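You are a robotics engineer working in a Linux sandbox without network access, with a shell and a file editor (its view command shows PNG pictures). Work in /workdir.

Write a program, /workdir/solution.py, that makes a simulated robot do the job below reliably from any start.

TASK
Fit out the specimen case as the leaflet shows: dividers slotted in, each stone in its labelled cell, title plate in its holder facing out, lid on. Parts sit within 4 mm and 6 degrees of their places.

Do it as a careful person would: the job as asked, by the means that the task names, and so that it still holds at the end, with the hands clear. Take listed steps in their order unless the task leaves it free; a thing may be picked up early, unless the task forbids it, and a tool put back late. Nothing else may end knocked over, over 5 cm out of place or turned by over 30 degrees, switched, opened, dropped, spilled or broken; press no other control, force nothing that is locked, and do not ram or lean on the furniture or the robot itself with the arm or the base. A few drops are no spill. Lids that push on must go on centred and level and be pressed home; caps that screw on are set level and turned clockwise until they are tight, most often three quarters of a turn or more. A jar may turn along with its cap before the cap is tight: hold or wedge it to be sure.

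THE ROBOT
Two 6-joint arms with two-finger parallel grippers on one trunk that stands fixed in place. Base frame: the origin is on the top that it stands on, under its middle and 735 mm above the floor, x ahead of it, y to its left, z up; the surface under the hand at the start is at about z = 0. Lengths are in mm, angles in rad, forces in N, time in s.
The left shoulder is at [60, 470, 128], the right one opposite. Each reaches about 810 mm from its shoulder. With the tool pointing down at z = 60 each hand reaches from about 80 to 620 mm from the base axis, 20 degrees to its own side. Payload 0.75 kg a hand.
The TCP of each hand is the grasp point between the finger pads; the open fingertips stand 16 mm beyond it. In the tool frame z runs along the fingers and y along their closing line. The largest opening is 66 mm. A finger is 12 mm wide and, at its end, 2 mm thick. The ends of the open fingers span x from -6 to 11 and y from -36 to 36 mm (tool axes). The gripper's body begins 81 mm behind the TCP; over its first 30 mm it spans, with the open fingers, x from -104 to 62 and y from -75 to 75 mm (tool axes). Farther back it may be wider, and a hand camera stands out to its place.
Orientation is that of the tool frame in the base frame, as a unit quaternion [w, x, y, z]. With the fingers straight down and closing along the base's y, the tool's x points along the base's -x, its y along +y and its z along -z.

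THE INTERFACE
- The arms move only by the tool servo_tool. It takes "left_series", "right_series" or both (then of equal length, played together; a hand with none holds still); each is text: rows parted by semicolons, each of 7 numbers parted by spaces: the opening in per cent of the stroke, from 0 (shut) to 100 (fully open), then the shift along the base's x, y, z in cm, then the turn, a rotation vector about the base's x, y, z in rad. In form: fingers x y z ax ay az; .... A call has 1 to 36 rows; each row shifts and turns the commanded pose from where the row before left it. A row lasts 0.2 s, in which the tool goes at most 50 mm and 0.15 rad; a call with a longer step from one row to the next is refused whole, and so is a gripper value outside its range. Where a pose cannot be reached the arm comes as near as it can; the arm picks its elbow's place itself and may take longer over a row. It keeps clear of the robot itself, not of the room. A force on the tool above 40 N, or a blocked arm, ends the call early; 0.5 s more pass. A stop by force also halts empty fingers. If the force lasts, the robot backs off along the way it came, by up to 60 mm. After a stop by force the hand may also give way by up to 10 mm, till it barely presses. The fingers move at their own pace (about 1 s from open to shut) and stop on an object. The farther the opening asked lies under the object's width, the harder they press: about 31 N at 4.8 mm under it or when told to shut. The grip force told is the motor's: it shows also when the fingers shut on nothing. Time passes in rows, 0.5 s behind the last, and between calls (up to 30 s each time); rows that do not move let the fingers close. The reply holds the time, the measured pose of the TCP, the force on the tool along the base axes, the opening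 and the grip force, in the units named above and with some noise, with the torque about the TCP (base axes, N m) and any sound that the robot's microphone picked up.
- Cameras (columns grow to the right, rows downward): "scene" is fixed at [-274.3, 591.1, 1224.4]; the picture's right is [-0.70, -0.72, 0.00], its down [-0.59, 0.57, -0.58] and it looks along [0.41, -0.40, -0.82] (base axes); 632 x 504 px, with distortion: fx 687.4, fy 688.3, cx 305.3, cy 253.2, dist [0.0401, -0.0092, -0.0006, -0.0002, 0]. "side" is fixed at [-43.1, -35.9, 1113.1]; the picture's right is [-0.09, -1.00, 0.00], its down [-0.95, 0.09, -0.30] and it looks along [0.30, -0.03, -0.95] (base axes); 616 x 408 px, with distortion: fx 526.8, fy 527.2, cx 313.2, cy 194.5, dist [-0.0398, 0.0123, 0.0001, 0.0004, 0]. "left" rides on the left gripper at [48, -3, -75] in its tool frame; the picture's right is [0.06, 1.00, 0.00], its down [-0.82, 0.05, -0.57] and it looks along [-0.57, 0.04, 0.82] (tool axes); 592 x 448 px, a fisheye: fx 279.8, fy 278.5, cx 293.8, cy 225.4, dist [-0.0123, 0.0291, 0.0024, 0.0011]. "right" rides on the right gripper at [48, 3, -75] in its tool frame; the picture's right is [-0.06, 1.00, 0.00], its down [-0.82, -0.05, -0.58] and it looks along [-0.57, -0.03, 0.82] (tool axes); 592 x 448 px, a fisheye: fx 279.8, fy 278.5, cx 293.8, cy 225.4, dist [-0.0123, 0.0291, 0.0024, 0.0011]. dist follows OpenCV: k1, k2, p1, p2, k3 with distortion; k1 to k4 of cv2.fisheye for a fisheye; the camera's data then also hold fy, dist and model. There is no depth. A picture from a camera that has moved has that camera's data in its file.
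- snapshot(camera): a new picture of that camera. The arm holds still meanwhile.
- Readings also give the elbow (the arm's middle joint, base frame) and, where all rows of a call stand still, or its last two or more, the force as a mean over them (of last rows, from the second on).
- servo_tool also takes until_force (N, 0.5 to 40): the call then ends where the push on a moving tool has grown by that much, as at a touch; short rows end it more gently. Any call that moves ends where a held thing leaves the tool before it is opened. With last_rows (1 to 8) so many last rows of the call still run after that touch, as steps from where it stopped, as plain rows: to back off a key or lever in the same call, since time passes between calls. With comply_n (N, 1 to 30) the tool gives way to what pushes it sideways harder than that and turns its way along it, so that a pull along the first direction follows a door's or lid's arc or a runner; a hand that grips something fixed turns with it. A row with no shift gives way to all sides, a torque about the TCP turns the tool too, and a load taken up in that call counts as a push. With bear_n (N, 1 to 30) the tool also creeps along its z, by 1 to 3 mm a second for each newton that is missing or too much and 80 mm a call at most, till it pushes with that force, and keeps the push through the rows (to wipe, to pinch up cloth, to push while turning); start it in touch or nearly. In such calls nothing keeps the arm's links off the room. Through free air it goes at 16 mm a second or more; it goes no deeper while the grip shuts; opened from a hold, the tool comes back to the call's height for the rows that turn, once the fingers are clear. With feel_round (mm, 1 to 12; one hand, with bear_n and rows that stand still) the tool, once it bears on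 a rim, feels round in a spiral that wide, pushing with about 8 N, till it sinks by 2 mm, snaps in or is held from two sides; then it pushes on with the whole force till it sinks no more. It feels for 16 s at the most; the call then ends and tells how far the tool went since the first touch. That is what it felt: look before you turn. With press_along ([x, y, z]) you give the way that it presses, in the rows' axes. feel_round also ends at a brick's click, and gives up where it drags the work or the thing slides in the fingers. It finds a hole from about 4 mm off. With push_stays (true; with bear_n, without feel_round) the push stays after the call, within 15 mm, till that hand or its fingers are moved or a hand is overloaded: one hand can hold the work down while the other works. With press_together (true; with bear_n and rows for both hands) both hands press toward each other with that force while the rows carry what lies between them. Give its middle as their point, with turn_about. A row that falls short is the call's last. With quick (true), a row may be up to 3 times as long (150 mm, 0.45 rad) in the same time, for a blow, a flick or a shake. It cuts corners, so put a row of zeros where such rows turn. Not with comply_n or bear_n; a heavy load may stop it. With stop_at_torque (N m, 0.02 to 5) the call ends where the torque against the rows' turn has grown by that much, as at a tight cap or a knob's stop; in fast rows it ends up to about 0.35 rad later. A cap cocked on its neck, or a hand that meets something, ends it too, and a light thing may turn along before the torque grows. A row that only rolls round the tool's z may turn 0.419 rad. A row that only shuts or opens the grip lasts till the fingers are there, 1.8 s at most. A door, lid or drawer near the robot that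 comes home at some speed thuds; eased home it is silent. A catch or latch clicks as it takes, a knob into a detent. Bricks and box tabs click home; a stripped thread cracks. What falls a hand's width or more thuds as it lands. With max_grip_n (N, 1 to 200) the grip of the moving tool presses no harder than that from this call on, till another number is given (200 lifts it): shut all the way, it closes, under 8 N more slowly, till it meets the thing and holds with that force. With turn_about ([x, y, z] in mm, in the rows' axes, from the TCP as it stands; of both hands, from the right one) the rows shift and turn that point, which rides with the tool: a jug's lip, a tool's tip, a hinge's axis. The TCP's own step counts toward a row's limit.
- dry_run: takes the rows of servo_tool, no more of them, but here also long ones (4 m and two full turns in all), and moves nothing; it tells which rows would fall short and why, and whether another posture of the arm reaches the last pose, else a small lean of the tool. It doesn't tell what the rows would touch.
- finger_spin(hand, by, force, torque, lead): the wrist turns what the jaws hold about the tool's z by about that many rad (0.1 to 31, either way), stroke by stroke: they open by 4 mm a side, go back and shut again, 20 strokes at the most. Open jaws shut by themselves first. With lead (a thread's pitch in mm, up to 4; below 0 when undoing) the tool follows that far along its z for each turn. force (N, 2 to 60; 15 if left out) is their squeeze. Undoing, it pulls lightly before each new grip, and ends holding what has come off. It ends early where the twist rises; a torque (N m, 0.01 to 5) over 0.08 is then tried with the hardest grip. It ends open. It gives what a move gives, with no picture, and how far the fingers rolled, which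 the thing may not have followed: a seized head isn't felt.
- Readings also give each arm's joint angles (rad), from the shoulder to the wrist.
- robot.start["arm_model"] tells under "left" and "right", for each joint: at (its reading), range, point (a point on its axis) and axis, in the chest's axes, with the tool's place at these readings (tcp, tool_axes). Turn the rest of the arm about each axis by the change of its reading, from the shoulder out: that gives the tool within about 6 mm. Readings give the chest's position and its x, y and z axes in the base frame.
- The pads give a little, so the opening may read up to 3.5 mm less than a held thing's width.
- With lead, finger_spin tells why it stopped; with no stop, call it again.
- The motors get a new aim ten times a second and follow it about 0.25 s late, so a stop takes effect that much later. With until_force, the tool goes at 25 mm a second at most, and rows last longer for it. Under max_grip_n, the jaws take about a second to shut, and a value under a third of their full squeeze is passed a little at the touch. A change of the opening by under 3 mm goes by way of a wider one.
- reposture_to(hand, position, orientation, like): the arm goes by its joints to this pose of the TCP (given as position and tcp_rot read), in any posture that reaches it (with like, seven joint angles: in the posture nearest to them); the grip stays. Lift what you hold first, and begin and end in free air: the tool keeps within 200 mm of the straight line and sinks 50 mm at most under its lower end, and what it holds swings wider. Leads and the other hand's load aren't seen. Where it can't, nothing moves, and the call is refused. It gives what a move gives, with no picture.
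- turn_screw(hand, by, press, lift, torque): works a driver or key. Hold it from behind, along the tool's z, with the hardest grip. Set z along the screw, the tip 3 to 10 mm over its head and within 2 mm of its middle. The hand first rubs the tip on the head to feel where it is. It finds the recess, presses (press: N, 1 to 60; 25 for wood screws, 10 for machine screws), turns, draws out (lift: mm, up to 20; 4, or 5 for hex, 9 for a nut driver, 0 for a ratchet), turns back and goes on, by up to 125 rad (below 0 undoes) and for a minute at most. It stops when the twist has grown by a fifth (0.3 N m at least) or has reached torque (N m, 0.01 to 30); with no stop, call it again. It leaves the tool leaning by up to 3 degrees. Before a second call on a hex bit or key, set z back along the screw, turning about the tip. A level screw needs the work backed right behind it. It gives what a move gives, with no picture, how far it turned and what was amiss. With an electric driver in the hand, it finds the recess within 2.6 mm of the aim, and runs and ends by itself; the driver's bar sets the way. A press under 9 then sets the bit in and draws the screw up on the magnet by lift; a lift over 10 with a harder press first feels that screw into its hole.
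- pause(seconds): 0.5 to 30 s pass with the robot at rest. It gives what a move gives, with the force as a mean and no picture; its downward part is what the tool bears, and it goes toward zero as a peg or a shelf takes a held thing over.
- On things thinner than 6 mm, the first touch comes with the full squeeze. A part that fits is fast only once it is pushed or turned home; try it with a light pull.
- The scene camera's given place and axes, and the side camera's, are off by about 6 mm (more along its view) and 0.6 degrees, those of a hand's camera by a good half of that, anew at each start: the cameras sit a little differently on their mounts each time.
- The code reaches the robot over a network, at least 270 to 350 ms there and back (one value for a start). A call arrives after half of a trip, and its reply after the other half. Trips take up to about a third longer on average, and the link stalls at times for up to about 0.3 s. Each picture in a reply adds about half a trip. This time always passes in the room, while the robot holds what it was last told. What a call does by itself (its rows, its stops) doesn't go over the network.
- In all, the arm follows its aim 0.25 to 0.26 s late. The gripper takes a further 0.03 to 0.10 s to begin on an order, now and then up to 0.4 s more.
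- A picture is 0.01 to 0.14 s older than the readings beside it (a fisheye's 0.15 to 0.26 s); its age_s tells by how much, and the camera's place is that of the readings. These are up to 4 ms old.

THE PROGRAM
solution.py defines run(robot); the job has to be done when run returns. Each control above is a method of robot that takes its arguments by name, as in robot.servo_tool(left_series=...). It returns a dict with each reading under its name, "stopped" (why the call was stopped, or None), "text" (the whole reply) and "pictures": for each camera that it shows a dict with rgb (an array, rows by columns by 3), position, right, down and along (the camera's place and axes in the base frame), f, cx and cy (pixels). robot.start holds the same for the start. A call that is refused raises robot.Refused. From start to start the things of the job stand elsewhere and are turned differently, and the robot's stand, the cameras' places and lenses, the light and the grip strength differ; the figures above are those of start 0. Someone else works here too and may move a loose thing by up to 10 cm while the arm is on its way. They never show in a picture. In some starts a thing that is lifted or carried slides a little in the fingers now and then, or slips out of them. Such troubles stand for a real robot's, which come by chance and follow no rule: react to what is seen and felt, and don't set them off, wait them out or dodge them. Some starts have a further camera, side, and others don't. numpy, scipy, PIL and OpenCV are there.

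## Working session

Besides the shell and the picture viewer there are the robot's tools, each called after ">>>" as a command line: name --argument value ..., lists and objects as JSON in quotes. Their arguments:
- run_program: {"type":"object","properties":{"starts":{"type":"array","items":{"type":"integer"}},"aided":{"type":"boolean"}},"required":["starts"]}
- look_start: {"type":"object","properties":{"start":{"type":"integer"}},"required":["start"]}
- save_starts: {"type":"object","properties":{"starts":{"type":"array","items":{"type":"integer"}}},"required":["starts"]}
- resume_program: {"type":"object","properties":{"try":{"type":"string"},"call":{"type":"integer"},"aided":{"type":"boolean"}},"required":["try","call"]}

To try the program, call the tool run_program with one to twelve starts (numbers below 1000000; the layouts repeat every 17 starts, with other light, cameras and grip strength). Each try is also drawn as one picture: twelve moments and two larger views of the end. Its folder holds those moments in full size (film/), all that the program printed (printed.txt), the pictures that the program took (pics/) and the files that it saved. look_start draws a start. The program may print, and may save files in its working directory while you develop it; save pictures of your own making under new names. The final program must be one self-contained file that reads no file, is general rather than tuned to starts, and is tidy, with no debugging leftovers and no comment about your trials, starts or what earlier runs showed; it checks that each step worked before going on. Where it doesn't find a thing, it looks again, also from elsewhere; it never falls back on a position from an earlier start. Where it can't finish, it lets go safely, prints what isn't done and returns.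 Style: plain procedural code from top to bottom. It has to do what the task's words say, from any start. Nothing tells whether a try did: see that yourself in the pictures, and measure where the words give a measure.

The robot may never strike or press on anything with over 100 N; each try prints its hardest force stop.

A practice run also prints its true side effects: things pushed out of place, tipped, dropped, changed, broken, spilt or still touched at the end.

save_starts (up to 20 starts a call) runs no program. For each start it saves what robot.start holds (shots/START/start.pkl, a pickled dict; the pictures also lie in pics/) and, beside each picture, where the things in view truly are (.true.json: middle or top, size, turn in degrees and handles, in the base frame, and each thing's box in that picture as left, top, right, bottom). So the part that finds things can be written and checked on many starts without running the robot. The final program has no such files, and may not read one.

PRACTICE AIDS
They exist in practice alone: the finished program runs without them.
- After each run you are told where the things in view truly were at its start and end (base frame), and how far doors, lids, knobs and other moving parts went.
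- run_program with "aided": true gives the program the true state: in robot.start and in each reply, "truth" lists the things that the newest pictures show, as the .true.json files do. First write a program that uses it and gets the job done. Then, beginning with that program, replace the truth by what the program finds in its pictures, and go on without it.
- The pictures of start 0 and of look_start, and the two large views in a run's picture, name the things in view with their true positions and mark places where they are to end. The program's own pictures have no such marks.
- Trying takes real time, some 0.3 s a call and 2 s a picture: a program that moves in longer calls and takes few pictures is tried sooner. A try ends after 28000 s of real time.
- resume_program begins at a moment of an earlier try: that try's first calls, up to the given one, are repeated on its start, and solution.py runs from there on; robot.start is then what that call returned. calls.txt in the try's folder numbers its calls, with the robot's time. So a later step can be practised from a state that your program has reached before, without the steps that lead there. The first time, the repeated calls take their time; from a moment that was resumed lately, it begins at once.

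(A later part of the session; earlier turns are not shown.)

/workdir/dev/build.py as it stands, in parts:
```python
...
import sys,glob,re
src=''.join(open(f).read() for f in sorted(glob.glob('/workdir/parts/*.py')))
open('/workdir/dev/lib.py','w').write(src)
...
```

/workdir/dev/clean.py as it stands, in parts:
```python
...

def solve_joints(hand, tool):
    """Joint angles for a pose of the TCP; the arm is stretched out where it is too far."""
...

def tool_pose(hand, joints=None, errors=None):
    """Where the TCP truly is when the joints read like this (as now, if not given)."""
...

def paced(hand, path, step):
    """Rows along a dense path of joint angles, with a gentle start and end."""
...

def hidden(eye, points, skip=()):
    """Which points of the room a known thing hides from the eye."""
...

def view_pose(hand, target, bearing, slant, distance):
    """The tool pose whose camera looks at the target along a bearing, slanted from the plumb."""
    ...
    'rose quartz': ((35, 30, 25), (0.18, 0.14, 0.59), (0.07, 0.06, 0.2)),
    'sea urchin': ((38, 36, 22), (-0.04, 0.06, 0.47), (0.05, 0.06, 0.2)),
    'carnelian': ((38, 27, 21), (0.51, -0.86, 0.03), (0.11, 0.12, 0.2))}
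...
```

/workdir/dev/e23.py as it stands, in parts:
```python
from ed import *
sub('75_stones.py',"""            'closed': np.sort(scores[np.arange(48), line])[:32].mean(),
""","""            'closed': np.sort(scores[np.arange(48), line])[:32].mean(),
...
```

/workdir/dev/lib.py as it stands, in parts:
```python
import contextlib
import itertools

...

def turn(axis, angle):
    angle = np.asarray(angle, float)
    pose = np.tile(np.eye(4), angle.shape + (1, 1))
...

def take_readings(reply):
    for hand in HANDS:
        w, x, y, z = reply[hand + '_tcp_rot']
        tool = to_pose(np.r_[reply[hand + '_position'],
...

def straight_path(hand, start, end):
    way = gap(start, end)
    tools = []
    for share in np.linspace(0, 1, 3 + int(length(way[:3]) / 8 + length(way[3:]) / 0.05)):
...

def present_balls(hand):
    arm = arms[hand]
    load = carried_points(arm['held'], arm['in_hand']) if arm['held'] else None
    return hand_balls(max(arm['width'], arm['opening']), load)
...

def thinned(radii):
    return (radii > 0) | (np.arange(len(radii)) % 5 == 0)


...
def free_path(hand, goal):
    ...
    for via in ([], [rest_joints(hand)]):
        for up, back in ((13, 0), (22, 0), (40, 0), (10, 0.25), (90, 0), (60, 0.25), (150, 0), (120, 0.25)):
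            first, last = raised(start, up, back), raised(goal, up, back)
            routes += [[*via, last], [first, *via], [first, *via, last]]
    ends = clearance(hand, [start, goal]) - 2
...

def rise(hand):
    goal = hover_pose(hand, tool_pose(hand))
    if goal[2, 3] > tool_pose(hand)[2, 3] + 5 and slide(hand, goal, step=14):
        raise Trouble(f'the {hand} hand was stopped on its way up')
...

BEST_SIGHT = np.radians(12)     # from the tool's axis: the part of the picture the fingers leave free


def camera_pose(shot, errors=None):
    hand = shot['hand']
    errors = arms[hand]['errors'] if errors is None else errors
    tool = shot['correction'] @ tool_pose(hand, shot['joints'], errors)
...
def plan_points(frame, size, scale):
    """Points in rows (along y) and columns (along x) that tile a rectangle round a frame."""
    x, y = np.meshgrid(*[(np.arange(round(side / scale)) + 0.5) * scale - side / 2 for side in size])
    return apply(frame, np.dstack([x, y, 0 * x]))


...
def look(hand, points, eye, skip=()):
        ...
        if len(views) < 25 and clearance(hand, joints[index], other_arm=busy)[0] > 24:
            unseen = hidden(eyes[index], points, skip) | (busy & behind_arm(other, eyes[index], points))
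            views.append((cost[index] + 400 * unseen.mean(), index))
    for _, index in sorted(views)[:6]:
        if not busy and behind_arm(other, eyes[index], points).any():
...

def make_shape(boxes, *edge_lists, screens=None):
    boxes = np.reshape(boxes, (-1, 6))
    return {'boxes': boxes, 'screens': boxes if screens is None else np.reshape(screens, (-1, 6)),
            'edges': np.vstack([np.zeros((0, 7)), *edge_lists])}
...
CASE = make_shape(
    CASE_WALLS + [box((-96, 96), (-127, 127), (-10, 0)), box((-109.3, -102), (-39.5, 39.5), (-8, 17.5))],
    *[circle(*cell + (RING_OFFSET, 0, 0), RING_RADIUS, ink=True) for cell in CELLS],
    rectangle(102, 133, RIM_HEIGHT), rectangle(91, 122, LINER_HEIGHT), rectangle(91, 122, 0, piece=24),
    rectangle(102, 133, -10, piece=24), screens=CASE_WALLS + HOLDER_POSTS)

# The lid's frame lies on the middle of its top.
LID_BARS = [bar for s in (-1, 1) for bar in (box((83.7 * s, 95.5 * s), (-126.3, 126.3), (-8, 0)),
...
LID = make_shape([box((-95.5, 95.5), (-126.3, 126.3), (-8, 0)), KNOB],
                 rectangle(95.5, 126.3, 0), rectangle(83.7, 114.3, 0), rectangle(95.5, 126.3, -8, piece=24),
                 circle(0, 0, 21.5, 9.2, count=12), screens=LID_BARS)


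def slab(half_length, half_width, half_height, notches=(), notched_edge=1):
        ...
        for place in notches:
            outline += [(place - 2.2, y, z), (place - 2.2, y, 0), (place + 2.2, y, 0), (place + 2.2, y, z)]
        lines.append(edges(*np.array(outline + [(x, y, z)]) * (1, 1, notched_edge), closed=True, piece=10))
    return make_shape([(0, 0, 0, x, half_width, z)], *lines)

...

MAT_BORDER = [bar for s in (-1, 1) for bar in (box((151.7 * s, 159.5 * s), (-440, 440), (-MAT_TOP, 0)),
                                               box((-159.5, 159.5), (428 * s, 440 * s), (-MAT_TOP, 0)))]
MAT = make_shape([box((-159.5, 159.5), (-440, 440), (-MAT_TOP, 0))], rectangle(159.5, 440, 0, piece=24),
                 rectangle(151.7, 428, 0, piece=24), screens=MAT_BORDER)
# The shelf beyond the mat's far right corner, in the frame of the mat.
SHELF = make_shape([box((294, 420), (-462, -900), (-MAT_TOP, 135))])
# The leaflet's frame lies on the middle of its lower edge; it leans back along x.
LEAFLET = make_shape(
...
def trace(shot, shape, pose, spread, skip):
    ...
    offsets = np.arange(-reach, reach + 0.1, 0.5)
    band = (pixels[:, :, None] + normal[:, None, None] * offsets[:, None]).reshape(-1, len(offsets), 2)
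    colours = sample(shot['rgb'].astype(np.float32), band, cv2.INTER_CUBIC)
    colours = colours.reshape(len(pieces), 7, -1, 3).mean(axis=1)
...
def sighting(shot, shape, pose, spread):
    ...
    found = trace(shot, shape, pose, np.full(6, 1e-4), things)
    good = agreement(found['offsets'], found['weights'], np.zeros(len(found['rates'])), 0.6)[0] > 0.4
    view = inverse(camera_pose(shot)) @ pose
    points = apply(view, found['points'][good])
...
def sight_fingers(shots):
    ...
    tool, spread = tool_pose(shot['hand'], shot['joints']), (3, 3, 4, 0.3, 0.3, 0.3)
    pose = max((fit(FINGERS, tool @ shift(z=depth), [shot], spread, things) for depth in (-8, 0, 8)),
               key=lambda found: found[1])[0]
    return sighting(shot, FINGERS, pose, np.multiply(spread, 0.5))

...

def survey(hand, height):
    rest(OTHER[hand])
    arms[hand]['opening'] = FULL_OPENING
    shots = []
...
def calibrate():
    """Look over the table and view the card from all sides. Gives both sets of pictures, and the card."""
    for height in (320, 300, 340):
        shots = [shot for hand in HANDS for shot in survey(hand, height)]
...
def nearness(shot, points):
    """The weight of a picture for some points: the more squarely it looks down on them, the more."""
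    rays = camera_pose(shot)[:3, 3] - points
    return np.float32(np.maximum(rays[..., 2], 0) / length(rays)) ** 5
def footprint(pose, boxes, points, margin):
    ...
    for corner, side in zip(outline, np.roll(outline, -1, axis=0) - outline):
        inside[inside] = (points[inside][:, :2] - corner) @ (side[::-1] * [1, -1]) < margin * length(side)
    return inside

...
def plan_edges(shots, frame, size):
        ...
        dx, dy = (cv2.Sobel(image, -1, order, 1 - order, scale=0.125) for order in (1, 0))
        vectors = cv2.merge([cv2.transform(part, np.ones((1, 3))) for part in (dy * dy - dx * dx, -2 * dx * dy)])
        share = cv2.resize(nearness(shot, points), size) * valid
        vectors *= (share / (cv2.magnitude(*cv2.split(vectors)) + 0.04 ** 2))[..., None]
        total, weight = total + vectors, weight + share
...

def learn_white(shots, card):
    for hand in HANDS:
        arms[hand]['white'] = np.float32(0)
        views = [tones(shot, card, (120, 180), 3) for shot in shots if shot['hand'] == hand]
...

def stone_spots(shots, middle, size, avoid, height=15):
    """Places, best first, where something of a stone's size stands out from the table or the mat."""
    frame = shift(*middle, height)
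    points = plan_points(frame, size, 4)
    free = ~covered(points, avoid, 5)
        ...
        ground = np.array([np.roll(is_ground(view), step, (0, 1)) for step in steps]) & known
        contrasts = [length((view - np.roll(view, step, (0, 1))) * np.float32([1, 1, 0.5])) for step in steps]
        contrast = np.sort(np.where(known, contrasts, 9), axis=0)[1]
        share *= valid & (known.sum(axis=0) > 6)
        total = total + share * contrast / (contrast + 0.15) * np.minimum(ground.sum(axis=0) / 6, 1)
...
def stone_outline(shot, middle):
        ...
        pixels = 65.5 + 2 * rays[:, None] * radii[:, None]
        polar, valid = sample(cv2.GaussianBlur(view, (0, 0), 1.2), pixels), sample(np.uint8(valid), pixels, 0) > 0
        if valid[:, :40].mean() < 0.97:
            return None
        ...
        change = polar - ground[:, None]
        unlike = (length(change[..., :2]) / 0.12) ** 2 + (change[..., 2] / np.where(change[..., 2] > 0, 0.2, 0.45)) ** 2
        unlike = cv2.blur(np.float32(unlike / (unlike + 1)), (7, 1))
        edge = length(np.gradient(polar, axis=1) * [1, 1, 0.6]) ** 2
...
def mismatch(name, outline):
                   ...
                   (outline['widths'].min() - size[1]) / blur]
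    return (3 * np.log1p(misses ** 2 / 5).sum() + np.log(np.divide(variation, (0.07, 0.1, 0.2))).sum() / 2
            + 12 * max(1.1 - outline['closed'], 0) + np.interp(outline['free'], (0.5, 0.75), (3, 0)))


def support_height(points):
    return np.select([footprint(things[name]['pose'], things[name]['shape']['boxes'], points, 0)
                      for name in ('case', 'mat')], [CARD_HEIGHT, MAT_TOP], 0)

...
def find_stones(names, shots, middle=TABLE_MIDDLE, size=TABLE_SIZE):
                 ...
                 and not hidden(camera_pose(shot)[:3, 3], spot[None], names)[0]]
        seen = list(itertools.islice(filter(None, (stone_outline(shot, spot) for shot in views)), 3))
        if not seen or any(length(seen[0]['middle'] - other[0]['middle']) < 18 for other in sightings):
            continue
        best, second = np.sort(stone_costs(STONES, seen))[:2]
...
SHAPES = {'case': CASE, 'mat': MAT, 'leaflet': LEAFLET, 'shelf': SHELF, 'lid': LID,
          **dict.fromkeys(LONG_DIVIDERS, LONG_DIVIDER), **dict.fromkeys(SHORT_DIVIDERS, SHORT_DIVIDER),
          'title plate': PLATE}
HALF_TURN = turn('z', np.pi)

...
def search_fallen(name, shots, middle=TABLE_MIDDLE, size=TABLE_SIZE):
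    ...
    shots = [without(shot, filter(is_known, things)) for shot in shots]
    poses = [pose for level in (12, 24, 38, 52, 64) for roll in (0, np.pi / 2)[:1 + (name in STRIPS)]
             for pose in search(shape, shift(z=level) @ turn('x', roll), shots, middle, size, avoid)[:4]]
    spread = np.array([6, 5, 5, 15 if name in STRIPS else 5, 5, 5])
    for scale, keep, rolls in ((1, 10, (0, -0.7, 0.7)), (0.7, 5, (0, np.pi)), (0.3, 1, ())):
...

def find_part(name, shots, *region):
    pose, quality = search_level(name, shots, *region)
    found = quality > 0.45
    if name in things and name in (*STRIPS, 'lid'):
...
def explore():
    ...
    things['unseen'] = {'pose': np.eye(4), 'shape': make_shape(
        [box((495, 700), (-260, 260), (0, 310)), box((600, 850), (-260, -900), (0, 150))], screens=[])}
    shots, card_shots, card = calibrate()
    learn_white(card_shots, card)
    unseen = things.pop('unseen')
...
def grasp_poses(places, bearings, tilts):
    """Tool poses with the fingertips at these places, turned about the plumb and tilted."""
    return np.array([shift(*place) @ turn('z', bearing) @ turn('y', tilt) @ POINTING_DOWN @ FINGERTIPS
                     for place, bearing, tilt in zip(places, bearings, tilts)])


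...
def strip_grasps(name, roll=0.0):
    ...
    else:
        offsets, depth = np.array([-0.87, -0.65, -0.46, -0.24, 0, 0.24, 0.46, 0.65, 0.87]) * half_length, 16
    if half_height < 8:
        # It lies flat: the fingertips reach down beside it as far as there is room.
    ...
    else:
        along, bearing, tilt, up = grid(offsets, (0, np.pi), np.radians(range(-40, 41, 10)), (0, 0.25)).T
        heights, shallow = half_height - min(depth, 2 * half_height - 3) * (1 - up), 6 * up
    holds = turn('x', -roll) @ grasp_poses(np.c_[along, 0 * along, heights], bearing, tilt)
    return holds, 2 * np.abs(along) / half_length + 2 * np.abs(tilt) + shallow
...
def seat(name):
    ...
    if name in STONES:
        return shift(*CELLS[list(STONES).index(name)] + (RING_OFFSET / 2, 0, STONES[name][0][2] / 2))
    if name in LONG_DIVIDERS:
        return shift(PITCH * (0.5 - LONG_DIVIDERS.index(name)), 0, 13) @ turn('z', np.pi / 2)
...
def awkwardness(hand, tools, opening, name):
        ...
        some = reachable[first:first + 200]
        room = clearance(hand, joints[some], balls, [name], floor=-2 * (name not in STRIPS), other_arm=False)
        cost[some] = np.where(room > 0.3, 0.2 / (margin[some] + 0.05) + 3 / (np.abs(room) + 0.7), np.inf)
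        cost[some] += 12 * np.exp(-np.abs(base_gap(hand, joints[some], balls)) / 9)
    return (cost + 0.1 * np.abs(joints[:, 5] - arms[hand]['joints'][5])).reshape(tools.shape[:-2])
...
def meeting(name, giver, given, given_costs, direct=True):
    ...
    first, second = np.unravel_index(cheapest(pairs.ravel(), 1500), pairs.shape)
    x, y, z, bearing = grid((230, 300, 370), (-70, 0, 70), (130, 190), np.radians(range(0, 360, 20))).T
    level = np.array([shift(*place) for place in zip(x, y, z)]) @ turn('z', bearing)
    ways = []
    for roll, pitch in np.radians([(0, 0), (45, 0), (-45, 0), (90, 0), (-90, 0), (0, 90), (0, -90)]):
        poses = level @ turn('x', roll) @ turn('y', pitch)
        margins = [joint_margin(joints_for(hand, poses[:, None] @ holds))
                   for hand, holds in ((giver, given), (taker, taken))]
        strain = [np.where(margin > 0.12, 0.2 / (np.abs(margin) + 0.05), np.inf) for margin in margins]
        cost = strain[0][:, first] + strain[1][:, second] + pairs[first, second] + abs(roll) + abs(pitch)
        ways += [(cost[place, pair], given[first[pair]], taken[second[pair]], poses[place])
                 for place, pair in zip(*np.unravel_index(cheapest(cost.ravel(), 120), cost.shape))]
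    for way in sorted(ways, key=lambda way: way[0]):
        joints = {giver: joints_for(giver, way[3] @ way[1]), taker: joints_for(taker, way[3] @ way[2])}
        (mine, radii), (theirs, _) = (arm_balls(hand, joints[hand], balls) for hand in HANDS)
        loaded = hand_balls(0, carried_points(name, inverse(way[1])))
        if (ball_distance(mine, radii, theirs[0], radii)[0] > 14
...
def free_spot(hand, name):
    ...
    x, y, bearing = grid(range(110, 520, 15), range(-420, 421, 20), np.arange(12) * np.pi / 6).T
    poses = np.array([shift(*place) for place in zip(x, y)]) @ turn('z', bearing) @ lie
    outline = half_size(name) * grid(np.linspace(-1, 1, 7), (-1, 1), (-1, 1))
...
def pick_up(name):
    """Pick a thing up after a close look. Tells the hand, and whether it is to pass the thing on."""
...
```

```bash
cd /workdir/dev; cp lib.py /tmp/lib_before.py; cat > e27.py <<'EOF'
from ed import *
import glob,os
def S(a,b):
    fs=[f for f in sorted(glob.glob('/workdir/parts/*.py')) if a in open(f).read()]
    assert len(fs)==1 and open(fs[0]).read().count(a)==1,(a,fs)
    sub(os.path.basename(fs[0]),a,b)
S("import contextlib\n",'''"""Fit out the specimen case: the dividers, the stones, the title plate and the lid.

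The hand cameras first look over the table. The rings printed on the card in the case tell
how far the arms truly are from their readings; the parts are then found by their edges and
the stones by their colours and sizes. Each thing is looked at closely before it is gripped,
passed to the other hand if need be, put in, and counted as done only once a picture shows
it in its place. What has been moved or has slipped out is searched for and fetched again.

Lengths are in mm and angles in rad, unless degrees are named.
"""

import contextlib
''')
S("""        for up, back in ((13, 0), (22, 0), (40, 0), (10, 0.25), (90, 0), (60, 0.25), (150, 0), (120, 0.25)):
""","""        for up, back in ((13, 0), (22, 0), (40, 0), (10, 0.25), (90, 0), (60, 0.25), (150, 0),
                         (120, 0.25)):
""")
S("""BEST_SIGHT = np.radians(12)     # from the tool's axis: the part of the picture the fingers leave free
""","""# The angle from the tool's axis at which the fingers leave the picture free.
BEST_SIGHT = np.radians(12)
""")
S("""    x, y = np.meshgrid(*[(np.arange(round(side / scale)) + 0.5) * scale - side / 2 for side in size])
""","""    x, y = np.meshgrid(*[(np.arange(round(side / scale)) + 0.5) * scale - side / 2
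                         for side in size])
""")
S("""            unseen = hidden(eyes[index], points, skip) | (busy & behind_arm(other, eyes[index], points))
""","""            unseen = hidden(eyes[index], points, skip)
            unseen |= busy & behind_arm(other, eyes[index], points)
""")
S("""    CASE_WALLS + [box((-96, 96), (-127, 127), (-10, 0)), box((-109.3, -102), (-39.5, 39.5), (-8, 17.5))],
""","""    [*CASE_WALLS, box((-96, 96), (-127, 127), (-10, 0)),
     box((-109.3, -102), (-39.5, 39.5), (-8, 17.5))],
""")
S("""    rectangle(102, 133, RIM_HEIGHT), rectangle(91, 122, LINER_HEIGHT), rectangle(91, 122, 0, piece=24),
    rectangle(102, 133, -10, piece=24), screens=CASE_WALLS + HOLDER_POSTS)
""","""    rectangle(102, 133, RIM_HEIGHT), rectangle(91, 122, LINER_HEIGHT),
    rectangle(91, 122, 0, piece=24), rectangle(102, 133, -10, piece=24),
    screens=CASE_WALLS + HOLDER_POSTS)
""")
S("""                 rectangle(95.5, 126.3, 0), rectangle(83.7, 114.3, 0), rectangle(95.5, 126.3, -8, piece=24),
                 circle(0, 0, 21.5, 9.2, count=12), screens=LID_BARS)
""","""                 rectangle(95.5, 126.3, 0), rectangle(83.7, 114.3, 0),
                 rectangle(95.5, 126.3, -8, piece=24), circle(0, 0, 21.5, 9.2, count=12),
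                 screens=LID_BARS)
""")
S("""            outline += [(place - 2.2, y, z), (place - 2.2, y, 0), (place + 2.2, y, 0), (place + 2.2, y, z)]
        lines.append(edges(*np.array(outline + [(x, y, z)]) * (1, 1, notched_edge), closed=True, piece=10))
""","""            left, right = place - 2.2, place + 2.2
            outline += [(left, y, z), (left, y, 0), (right, y, 0), (right, y, z)]
        corners = np.array(outline + [(x, y, z)]) * (1, 1, notched_edge)
        lines.append(edges(*corners, closed=True, piece=10))
""")
S("""MAT_BORDER = [bar for s in (-1, 1) for bar in (box((151.7 * s, 159.5 * s), (-440, 440), (-MAT_TOP, 0)),
                                               box((-159.5, 159.5), (428 * s, 440 * s), (-MAT_TOP, 0)))]
MAT = make_shape([box((-159.5, 159.5), (-440, 440), (-MAT_TOP, 0))], rectangle(159.5, 440, 0, piece=24),
                 rectangle(151.7, 428, 0, piece=24), screens=MAT_BORDER)
""","""MAT_BORDER = [bar for s in (-1, 1) for bar in (
    box((151.7 * s, 159.5 * s), (-440, 440), (-MAT_TOP, 0)),
    box((-159.5, 159.5), (428 * s, 440 * s), (-MAT_TOP, 0)))]
MAT = make_shape([box((-159.5, 159.5), (-440, 440), (-MAT_TOP, 0))],
                 rectangle(159.5, 440, 0, piece=24), rectangle(151.7, 428, 0, piece=24),
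                 screens=MAT_BORDER)
""")
S("""    band = (pixels[:, :, None] + normal[:, None, None] * offsets[:, None]).reshape(-1, len(offsets), 2)
""","""    band = pixels[:, :, None] + normal[:, None, None] * offsets[:, None]
    band = band.reshape(-1, len(offsets), 2)
""")
S("""    good = agreement(found['offsets'], found['weights'], np.zeros(len(found['rates'])), 0.6)[0] > 0.4
""","""    match = agreement(found['offsets'], found['weights'], np.zeros(len(found['rates'])), 0.6)[0]
    good = match > 0.4
""")
S("""    pose = max((fit(FINGERS, tool @ shift(z=depth), [shot], spread, things) for depth in (-8, 0, 8)),
               key=lambda found: found[1])[0]
""","""    fits = [fit(FINGERS, tool @ shift(z=depth), [shot], spread, things) for depth in (-8, 0, 8)]
    pose = max(fits, key=lambda found: found[1])[0]
""")
S('''    """Look over the table and view the card from all sides. Gives both sets of pictures, and the card."""
''','''    """Look over the table, then at the card. Gives both sets of pictures and the card's pose."""
''')
S('''    """The weight of a picture for some points: the more squarely it looks down on them, the more."""
''','''    """The weight of a picture for some points: highest where it looks squarely down on them."""
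''')
S("""        inside[inside] = (points[inside][:, :2] - corner) @ (side[::-1] * [1, -1]) < margin * length(side)
""","""        beyond = (points[inside][:, :2] - corner) @ (side[::-1] * [1, -1])
        inside[inside] = beyond < margin * length(side)
""")
S("""        vectors = cv2.merge([cv2.transform(part, np.ones((1, 3))) for part in (dy * dy - dx * dx, -2 * dx * dy)])
""","""        vectors = cv2.merge([cv2.transform(part, np.ones((1, 3)))
                             for part in (dy * dy - dx * dx, -2 * dx * dy)])
""")
S('''    """Places, best first, where something of a stone's size stands out from the table or the mat."""
''','''    """Places, best first, where something of a stone's size stands out from table or mat."""
''')
S("""        contrasts = [length((view - np.roll(view, step, (0, 1))) * np.float32([1, 1, 0.5])) for step in steps]
""","""        contrasts = [length((view - np.roll(view, step, (0, 1))) * np.float32([1, 1, 0.5]))
                     for step in steps]
""")
S("""        polar, valid = sample(cv2.GaussianBlur(view, (0, 0), 1.2), pixels), sample(np.uint8(valid), pixels, 0) > 0
""","""        polar = sample(cv2.GaussianBlur(view, (0, 0), 1.2), pixels)
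        valid = sample(np.uint8(valid), pixels, cv2.INTER_NEAREST) > 0
""")
S("""        unlike = (length(change[..., :2]) / 0.12) ** 2 + (change[..., 2] / np.where(change[..., 2] > 0, 0.2, 0.45)) ** 2
""","""        tint, light = length(change[..., :2]), change[..., 2]
        unlike = (tint / 0.12) ** 2 + (light / np.where(light > 0, 0.2, 0.45)) ** 2
""")
S("""    return (3 * np.log1p(misses ** 2 / 5).sum() + np.log(np.divide(variation, (0.07, 0.1, 0.2))).sum() / 2
            + 12 * max(1.1 - outline['closed'], 0) + np.interp(outline['free'], (0.5, 0.75), (3, 0)))
""","""    vagueness = np.log(np.divide(variation, (0.07, 0.1, 0.2))).sum() / 2
    doubt = 12 * max(1.1 - outline['closed'], 0) + np.interp(outline['free'], (0.5, 0.75), (3, 0))
    return 3 * np.log1p(misses ** 2 / 5).sum() + vagueness + doubt
""")
S("""        seen = list(itertools.islice(filter(None, (stone_outline(shot, spot) for shot in views)), 3))
        if not seen or any(length(seen[0]['middle'] - other[0]['middle']) < 18 for other in sightings):
""","""        outlines = filter(None, (stone_outline(shot, spot) for shot in views))
        seen = list(itertools.islice(outlines, 3))
        if not seen or any(length(seen[0]['middle'] - other[0]['middle']) < 18
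                           for other in sightings):
""")
S("""          **dict.fromkeys(LONG_DIVIDERS, LONG_DIVIDER), **dict.fromkeys(SHORT_DIVIDERS, SHORT_DIVIDER),
          'title plate': PLATE}
""","""          **dict.fromkeys(LONG_DIVIDERS, LONG_DIVIDER),
          **dict.fromkeys(SHORT_DIVIDERS, SHORT_DIVIDER), 'title plate': PLATE}
""")
S("""    poses = [pose for level in (12, 24, 38, 52, 64) for roll in (0, np.pi / 2)[:1 + (name in STRIPS)]
             for pose in search(shape, shift(z=level) @ turn('x', roll), shots, middle, size, avoid)[:4]]
""","""    lies = [shift(z=level) @ turn('x', roll) for level in (12, 24, 38, 52, 64)
            for roll in ((0, np.pi / 2) if name in STRIPS else [0])]
    poses = [pose for lie in lies for pose in search(shape, lie, shots, middle, size, avoid)[:4]]
""")
S("""        [box((495, 700), (-260, 260), (0, 310)), box((600, 850), (-260, -900), (0, 150))], screens=[])}
""","""        [box((495, 700), (-260, 260), (0, 310)), box((600, 850), (-260, -900), (0, 150))],
        screens=[])}
""")
S("""    return np.array([shift(*place) @ turn('z', bearing) @ turn('y', tilt) @ POINTING_DOWN @ FINGERTIPS
                     for place, bearing, tilt in zip(places, bearings, tilts)])
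""","""    return shifts(places) @ turn('z', bearings) @ turn('y', tilts) @ POINTING_DOWN @ FINGERTIPS
""")
S("""def turn(axis, angle):
""","""def shifts(places):
    return np.array([shift(*place) for place in places])


def turn(axis, angle):
""")
S("np.array([shift(*place) for place in zip(x, y, z)]) @ turn('z', bearing)","shifts(zip(x, y, z)) @ turn('z', bearing)")
S("np.array([shift(*place) for place in zip(x, y)]) @ turn('z', bearing) @ lie","shifts(zip(x, y)) @ turn('z', bearing) @ lie")
S("""        offsets, depth = np.array([-0.87, -0.65, -0.46, -0.24, 0, 0.24, 0.46, 0.65, 0.87]) * half_length, 16
""","""        shares = np.array([-0.87, -0.65, -0.46, -0.24, 0, 0.24, 0.46, 0.65, 0.87])
        offsets, depth = shares * half_length, 16
""")
S("""        along, bearing, tilt, up = grid(offsets, (0, np.pi), np.radians(range(-40, 41, 10)), (0, 0.25)).T
""","""        along, bearing, tilt, up = grid(offsets, (0, np.pi), np.radians(range(-40, 41, 10)),
                                        (0, 0.25)).T
""")
S("""        return shift(*CELLS[list(STONES).index(name)] + (RING_OFFSET / 2, 0, STONES[name][0][2] / 2))
""","""        cell, height = CELLS[list(STONES).index(name)], STONES[name][0][2]
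        return shift(*cell + (RING_OFFSET / 2, 0, height / 2))
""")
S("""        room = clearance(hand, joints[some], balls, [name], floor=-2 * (name not in STRIPS), other_arm=False)
        cost[some] = np.where(room > 0.3, 0.2 / (margin[some] + 0.05) + 3 / (np.abs(room) + 0.7), np.inf)
""","""        room = clearance(hand, joints[some], balls, [name], floor=0 if name in STRIPS else -2,
                         other_arm=False)
        strain = 0.2 / (margin[some] + 0.05) + 3 / (np.abs(room) + 0.7)
        cost[some] = np.where(room > 0.3, strain, np.inf)
""")
S("""    x, y, z, bearing = grid((230, 300, 370), (-70, 0, 70), (130, 190), np.radians(range(0, 360, 20))).T
""","""    x, y, z, bearing = grid((230, 300, 370), (-70, 0, 70), (130, 190),
                            np.radians(range(0, 360, 20))).T
""")
S("""    for roll, pitch in np.radians([(0, 0), (45, 0), (-45, 0), (90, 0), (-90, 0), (0, 90), (0, -90)]):
""","""    attitudes = np.radians([(0, 0), (45, 0), (-45, 0), (90, 0), (-90, 0), (0, 90), (0, -90)])
    for roll, pitch in attitudes:
""")
S("""        strain = [np.where(margin > 0.12, 0.2 / (np.abs(margin) + 0.05), np.inf) for margin in margins]
        cost = strain[0][:, first] + strain[1][:, second] + pairs[first, second] + abs(roll) + abs(pitch)
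""","""        strain = [np.where(margin > 0.12, 0.2 / (np.abs(margin) + 0.05), np.inf)
                  for margin in margins]
        cost = strain[0][:, first] + strain[1][:, second] + pairs[first, second]
        cost += abs(roll) + abs(pitch)
""")
S("""        joints = {giver: joints_for(giver, way[3] @ way[1]), taker: joints_for(taker, way[3] @ way[2])}
""","""        _, giver_hold, taker_hold, pose = way
        joints = {giver: joints_for(giver, pose @ giver_hold),
                  taker: joints_for(taker, pose @ taker_hold)}
""")
S("carried_points(name, inverse(way[1]))","carried_points(name, inverse(giver_hold))")
S('''    """Pick a thing up after a close look. Tells the hand, and whether it is to pass the thing on."""
''','''    """Pick a thing up after a close look. Tells the hand, and whether it is to pass it on."""
''')
S("""    way = meeting(name, giver, hold, np.zeros(1)) or meeting(name, giver, hold, np.zeros(1), direct=False)
""","""    way = (meeting(name, giver, hold, np.zeros(1))
           or meeting(name, giver, hold, np.zeros(1), direct=False))
""")
S("""    return apply(inverse(things['case']['pose']) @ things[name]['pose'], ends)[:, 2] - apply(pose, ends)[:, 2]
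""","""    now = inverse(things['case']['pose']) @ things[name]['pose']
    return apply(now, ends)[:, 2] - apply(pose, ends)[:, 2]
""")
S("""    return [in_case(shift(*corner + row[:3]) @ turn('x', -row[3]) @ shift(*-corner) @ release) for row in rows]
""","""    return [in_case(shift(*corner + row[:3]) @ turn('x', -row[3]) @ shift(*-corner) @ release)
            for row in rows]
""")
S("""    sight_held(hand, [aligned(photograph(hand)), aligned(photograph(observer))], (1.5, 0.7, 2, 1.5, 6, 0.7))
""","""    shots = [aligned(photograph(hand)), aligned(photograph(observer))]
    sight_held(hand, shots, (1.5, 0.7, 2, 1.5, 6, 0.7))
""")
S("def stone_spots(shots, middle, size, avoid, height=15):","def stone_spots(shots, middle, size, avoid):")
S("    frame = shift(*middle, height)\n","    frame = shift(*middle, 15)\n")
S("""def make_shape(boxes, *edge_lists, screens=None):
""","""def make_shape(boxes, *edge_lists, screens=None):
    \"\"\"A shape: boxes to keep off, boxes that block the view, and edges that show in pictures.\"\"\"
""")
S("""def insert_divider(hand, name, release, shot):
""","""def insert_divider(hand, name, release, shot):
    \"\"\"Lower a divider into its slots in stages, while the other hand's camera watches its ends.\"\"\"
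""")
S("""def insert_stone(hand, name, release, shot):
""","""def insert_stone(hand, name, release, shot):
    \"\"\"Lower a stone into its cell and let it go.\"\"\"
""")
S("""def insert_plate(hand, name, release, shot):
""","""def insert_plate(hand, name, release, shot):
    \"\"\"Lead the title plate into its holder corner first, and let go if it is seen to be down.\"\"\"
""")
S("""def insert_lid(hand, name, release, shot):
""","""def insert_lid(hand, name, release, shot):
    \"\"\"Lower the lid, in wider and wider circles, until it has sunk in between the walls.\"\"\"
""")
S("""def find_part(name, shots, *region):
""","""def find_part(name, shots, *region):
    \"\"\"Enter a part if the pictures show it; one that has been handled may lie any way up.\"\"\"
""")
S("""def survey(hand, height):
""","""def survey(hand, height):
    \"\"\"Pictures of a hand's half of the table, taken from this height.\"\"\"
""")
S("""def present_balls(hand):
""","""def present_balls(hand):
    \"\"\"The balls of a hand with its present opening and load.\"\"\"
""")
S("""def thinned(radii):
""","""def thinned(radii):
    \"\"\"Selects all true balls, and every fifth of those that are mere points.\"\"\"
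""")
S("""def rise(hand):
""","""def rise(hand):
    \"\"\"Lift a hand out from among the things on the table.\"\"\"
""")
S("""def learn_white(shots, card):
""","""def learn_white(shots, card):
    \"\"\"Take each camera's colour cast from the white card.\"\"\"
""")
S("""def support_height(points):
""","""def support_height(points):
    \"\"\"The height of what lies under some points: the case's card, the mat or the table.\"\"\"
""")
S("""def take_readings(reply):
""","""def take_readings(reply):
    \"\"\"Enter the joints and openings of a reply; a held thing goes along with its hand.\"\"\"
""")
S("""def straight_path(hand, start, end):
""","""def straight_path(hand, start, end):
    \"\"\"A dense path of joint angles along which the TCP goes straight from pose to pose.\"\"\"
""")
S("""def camera_pose(shot, errors=None):
""","""def camera_pose(shot, errors=None):
    \"\"\"Where the camera truly was when it took a picture.\"\"\"
""")
EOF
python e27.py; python build.py lib; awk 'length>100{print FNR": "$0}' clean.py; python - <<'EOF'
import ast,re
src=open('/workdir/dev/clean.py').read();t=ast.parse(src)
names=[n.name for n in t.body if isinstance(n,(ast.FunctionDef,ast.ClassDef))]+[x.id for n in t.body if isinstance(n,ast.Assign) for tg in n.targets for x in ast.walk(tg) if isinstance(x,ast.Name)]
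loads={x.id for x in ast.walk(t) if isinstance(x,ast.Name) and isinstance(x.ctx,ast.Load)}
print('unused globals',[n for n in names if n not in loads])
import builtins
for f in ast.walk(t):
    if isinstance(f,ast.FunctionDef):
        st={x.id for x in ast.walk(f) if isinstance(x,ast.Name) and isinstance(x.ctx,ast.Store)}|{a.arg for g in ast.walk(f) if isinstance(g,ast.arguments) for a in g.args+g.kwonlyargs+[g.vararg,g.kwarg] if a}|{g.name for g in ast.walk(f) if isinstance(g,(ast.FunctionDef,ast.ExceptHandler)) and g is not f}
        ld={x.id for x in ast.walk(f) if isinstance(x,ast.Name) and isinstance(x.ctx,ast.Load)}
        un=[n for n in st-ld if n and n!='_'];ud=[n for n in ld-st if n not in names and not hasattr(builtins,n) and n not in 'np cv2 itertools contextlib Rotation least_squares linear_sum_assignment'.split()]
        sh=[n for n in st if n in names]
        if f in t.body and (un or ud or sh): print(f.name,'unused',un,'undefined',ud,'shadows',sh)
EOF
```

```text
unused globals ['run']
solve_joints unused [] undefined [] shadows ['rest']
paced unused [] undefined [] shadows ['covered']
hidden unused [] undefined [] shadows ['covered']
insert_stone unused ['shot', 'name'] undefined [] shadows []
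```

```bash
cd /workdir/dev; cat > e28.py <<'EOF'
from ed import *
import re
def within(f,a,b,old,new):
    p='/workdir/parts/'+f;s=open(p).read();i=s.index(a);j=s.index(b,i);open(p,'w').write(s[:i]+re.sub(r'\b'+old+r'\b',new,s[i:j])+s[j:])
within('20_arms.py','def solve_joints','def tool_pose','rest','left')
within('20_arms.py','def paced','def straight_path','covered','progress')
within('40_pictures.py','def hidden','def view_pose','covered','blocked')
sub('75_stones.py',"'sea urchin'","'fossil urchin'")
EOF
python e28.py; sed -i "s/^    st=copy.deepcopy(st)$/    st=copy.deepcopy(st);st['things']={k.replace('sea urchin','fossil urchin'):v for k,v in st['things'].items()}/" rl.py; sed -i "s/things.clear();things.update(T);/things.clear();things.update({k.replace('sea urchin','fossil urchin'):v for k,v in T.items()});/" mock.py; python build.py lib; awk 'length>100{print FNR": "$0}' clean.py
export OMP_NUM_THREADS=1; (timeout 400 python mock.py 12 6 13 16 > /tmp/m1.txt 2>&1 &) ; timeout 200 python c21.py 17 2>&1 | cut -c1-200; cat /tmp/m1.txt | grep -v -E "Warning|NOTE" | cut -c1-200
```

```text
017_start110 ['calibration 22 [11, 11] 2', 'find leaflet 0.76 [569. -12.   1.] 2'] looks 5 5 missing []
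    moved {} derr [np.float64(0.0), np.float64(0.0)] ['quartz crystal 5.0 next 7.9/2.0', 'fossil urchin 2.8 next 2.0/8.2']
017_start111 ['calibration 22 [11, 11] 2', 'find leaflet 0.79 [577.  90.   0.] 2'] looks 4 4 missing []
    moved {} derr [np.float64(0.0), np.float64(0.0)] ['pyrite 3.9 next 3.1/3.8']
017_start112 ['calibration 22 [11, 11] 2', 'find leaflet 0.82 [578.  45.   1.] 3'] looks 6 6 missing []
    moved {} derr [np.float64(0.0), np.float64(0.0)] []
017_start113 ['calibration 22 [11, 11] 2', 'find leaflet 0.89 [589.  56.   0.] 0'] looks 3 3 missing []
    moved {} derr [np.float64(0.0), np.float64(0.0)] ['pyrite 2.3 next 3.4/5.2']
017_start114 ['calibration 22 [11, 11] 2', 'find leaflet 0.76 [572.  15.  -0.] 2'] looks 4 4 missing []
    moved {} derr [np.float64(0.0), np.float64(0.0)] []
layout 12
  amethyst              True 18 C:97 base 10 r[-2 24] base 12 l[0 0]
  pyrite                True 11 C:118 base 7 r[-3 36] base 10
  title plate           True 14 P:27 C:68 C:110 P:21 P:21 C:40 C:39 C:100 P:18 P:18 eye[  1. -92. 123.] l[0 0] eye[-24. -94. 121.]
  lid                   True 10 L:81 C:59 L:44 L:44 l[0 0] eye[ -1.  -2. 217.]
   {'calls': 238, 'rows': 2697, 'pics': 82} 20
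layout 6
  title plate           True 15 P:27 C:60 C:79 P:19 P:19 C:46 C:37 C:76 P:17 P:17 eye[ -3. -74. 134.] r[0 0] eye[  5. -95. 119.]
  lid                   True 11 L:67 C:42 L:27 L:27 l[0 0] eye[ -4.  35. 208.]
   {'calls': 218, 'rows': 2487, 'pics': 79} 17
layout 13
  title plate           True 14 P:27 C:57 C:103 P:19 P:19 C:36 C:31 C:91 P:18 P:18 eye[ -2. -93. 121.] l[0 0] eye[-23. -87. 119.]
  lid                   True 10 L:79 C:46 L:40 L:40 l[0 0] eye[  1.   2. 212.]
   {'calls': 252, 'rows': 2903, 'pics': 83} 27
layout 16
  title plate           True 14 P:28 C:62 C:122 P:21 P:21 C:37 C:33 C:105 P:19 P:19 eye[   2. -102.  123.] l[0 0] eye[-24. -91. 120.]
  lid                   True 10 L:76 C:55 L:35 L:35 l[0 0] eye[ -1.   1. 215.]
   {'calls': 223, 'rows': 2564, 'pics': 80} 23
```

```bash
cd /workdir/dev; cat k13.py; cat k12.py; ls -la /tmp/k12.pkl; grep -n "def stone_outline" -A36 ../parts/75_stones.py | sed -n 1,38p
```

```text
from rl import *
import sys
D=pickle.load(open('/tmp/k12.pkl','rb'))
def collect(tr):
    R=[]
    for e in D:
        L=load(e['dir']);at(L,'explored');C={}
        def g(i):
            if i not in C: C[i]=getshot(L,i)
            return C[i]
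        for rank,(nm,sp,vs) in enumerate(e['items']):
            for i,close in vs[:5]:
                o=tr(g(i),sp)
                if o: R.append(dict(run=e['dir'][-12:],nm=nm,rank=rank,i=i,kind='close' if close else 'far',o=o,P=e['P'].get(nm),sp=sp))
        for nm,p,i in e['conf']:
            o=tr(g(i),p)
            if o: R.append(dict(run=e['dir'][-12:],nm=nm,rank=-1,i=i,kind='conf',o=o,P=p,sp=p))
    return R
def square(o):
    w=o['widths'];return 2*abs(np.fft.rfft(w)[2])/w.sum()
def report(R):
    for nm in STONES:
        rs=[r for r in R if r['nm']==nm];m=np.array([mismatch(nm,r['o']) for r in rs]);sq=np.array([square(r['o']) for r in rs if r['o']['near']>.5])
        oth=np.array([min(mismatch(k,r['o']) for k in STONES if k!=nm) for r in rs])
        print('%-15s'%nm,len(rs),'m50/90/98',np.percentile(m,(50,90,98)).round(1),'>5:',(m>5).sum(),'wrong',(oth<m).sum(),'sq',np.percentile(sq,(2,10,50,90,98)).round(3),'maxrank',max(r['rank'] for r in rs))
    j=np.array([min(mismatch(k,r['o']) for k in STONES) for r in R if not r['nm']]);print('junk',len(j),[(t,(j<t).sum()) for t in (2,3,4,5,7,9)])
if __name__=='__main__':
    np.set_printoptions(precision=3)
    R=collect(stone_outline);pickle.dump(R,open('/tmp/k13.pkl','wb'));report(R)
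"""collect polar-ready views of true stones and junk spots"""
from rl import *
D=[]
for d in runs(12,16):
    L=load(d);ex=[m for m in L['marks'] if m[0]=='explored']
    if not ex: continue
    restore(ex[0][2]);P={k:things[k]['pose'][:3,3].copy() for k in STONES if k in things}
    if d.endswith('109'): P['quartz crystal']=np.array([201,-55,10.])
    S=[getshot(L,i) for i in range(len(L['shots'])) if L['shots'][i][0]['call']<=ex[0][1]]
    n0=len([s for s in S if s['call']<=78]) if ex[0][1]<130 else len([s for s in S if s['call']<=156])
    avoid=[k for k in things if k not in (*STONES,'mat')]
    spots=stone_spots(S[max(0,n0-36):n0],TABLE_MIDDLE,TABLE_SIZE,avoid)
    items=[]
    for sp in spots:
        nm=[k for k in P if length((P[k]-sp)[:2])<17]
        if not nm and any(length((P[k]-sp)[:2])<45 for k in P): continue
        vs=[i for i in sorted(range(max(0,n0-36),len(S)),key=lambda i:-nearness(S[i],sp)) if nearness(S[i],sp)>.1 and in_view(S[i],sp+20*CORNERS).all() and not hidden(camera_pose(S[i])[:3,3],sp[None],STONES)[0]]
        items.append((nm[0] if nm else None,sp,[(i,i>=n0) for i in vs]))
    conf=[]
    for l in open(d+'/diag.txt'):
        w=l.split()
        if len(w)>2 and w[1]=='confirm' and '[' not in l and not d.endswith('101'):
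            i=shot_at(L,int(w[0]));k=' '.join(w[2:-1]);conf.append((k,L['shots'][i][1]['things'][k]['pose'][:3,3],i))
    D.append(dict(dir=d,P=P,items=items,conf=conf))
    print(d,len(spots),len([1 for x in items if x[0]]),[k for k in P if k not in [x[0] for x in items]],flush=True)
pickle.dump(D,open('/tmp/k12.pkl','wb'))
-rw-r--r-- 1 agent agent 99366 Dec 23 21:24 /tmp/k12.pkl
90:def stone_outline(shot, middle):
91-    """Trace the stone that lies about here: its middle, its widths, its colours; or None."""
92-    angles, radii = np.arange(48) * np.pi / 24, np.arange(0, 32, 0.5)
93-    rays = np.c_[np.cos(angles), np.sin(angles)]
94-    for _ in range(3):
95-        view, valid = tones(shot, shift(*middle), (66, 66), 0.5)
96-        pixels = 65.5 + 2 * rays[:, None] * radii[:, None]
97-        polar = sample(cv2.GaussianBlur(view, (0, 0), 1.2), pixels)
98-        valid = sample(np.uint8(valid), pixels, cv2.INTER_NEAREST) > 0
99-        if valid[:, :40].mean() < 0.97:
100-            return None
101-        ground = polar[:, -10:].mean(axis=1)
102-        change = polar - ground[:, None]
103-        tint, light = length(change[..., :2]), change[..., 2]
104-        unlike = (tint / 0.12) ** 2 + (light / np.where(light > 0, 0.2, 0.45)) ** 2
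105-        unlike = cv2.blur(np.float32(unlike / (unlike + 1)), (7, 1))
106-        edge = length(np.gradient(polar, axis=1) * [1, 1, 0.6]) ** 2
107-        edge = edge / (edge + 0.025 ** 2)
108-        scores = edge + np.roll(unlike, 4, axis=1) - np.roll(unlike, -5, axis=1)
109-        line = 14 + best_ring(scores[:, 14:54])
110-        hull = cv2.convexHull(np.float32(rays * radii[line, None]))
111-        moments = cv2.moments(hull)
112-        offset = np.array([moments['m10'], moments['m01'], 0]) / moments['m00']
113-        middle = middle + offset
114-        if length(offset) < 1.5:
115-            break
116-    inside = polar[(radii < 0.8 * radii[line, None]) & (radii > 2)]
117-    on_wood = ground[:, 0] - ground[:, 1] > 0.07
118-    return {'middle': middle, 'widths': np.ptp(hull[:, 0] @ rays[:24].T, axis=0),
119-            'near': nearness(shot, middle), 'eye': camera_pose(shot)[:3, 3],
120-            'closed': np.sort(scores[np.arange(48), line])[:32].mean(),
121-            'free': is_ground(ground).mean(),
122-            'tone': np.median(inside, axis=0) - (0, 0, np.median(ground[:, 2] - 0.3 * on_wood))}
123-
124-
125-def outline_in_case(name, shot):
126-    """Find a stone that lies in the case by its colour: its middle and its widths; or None."""
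```

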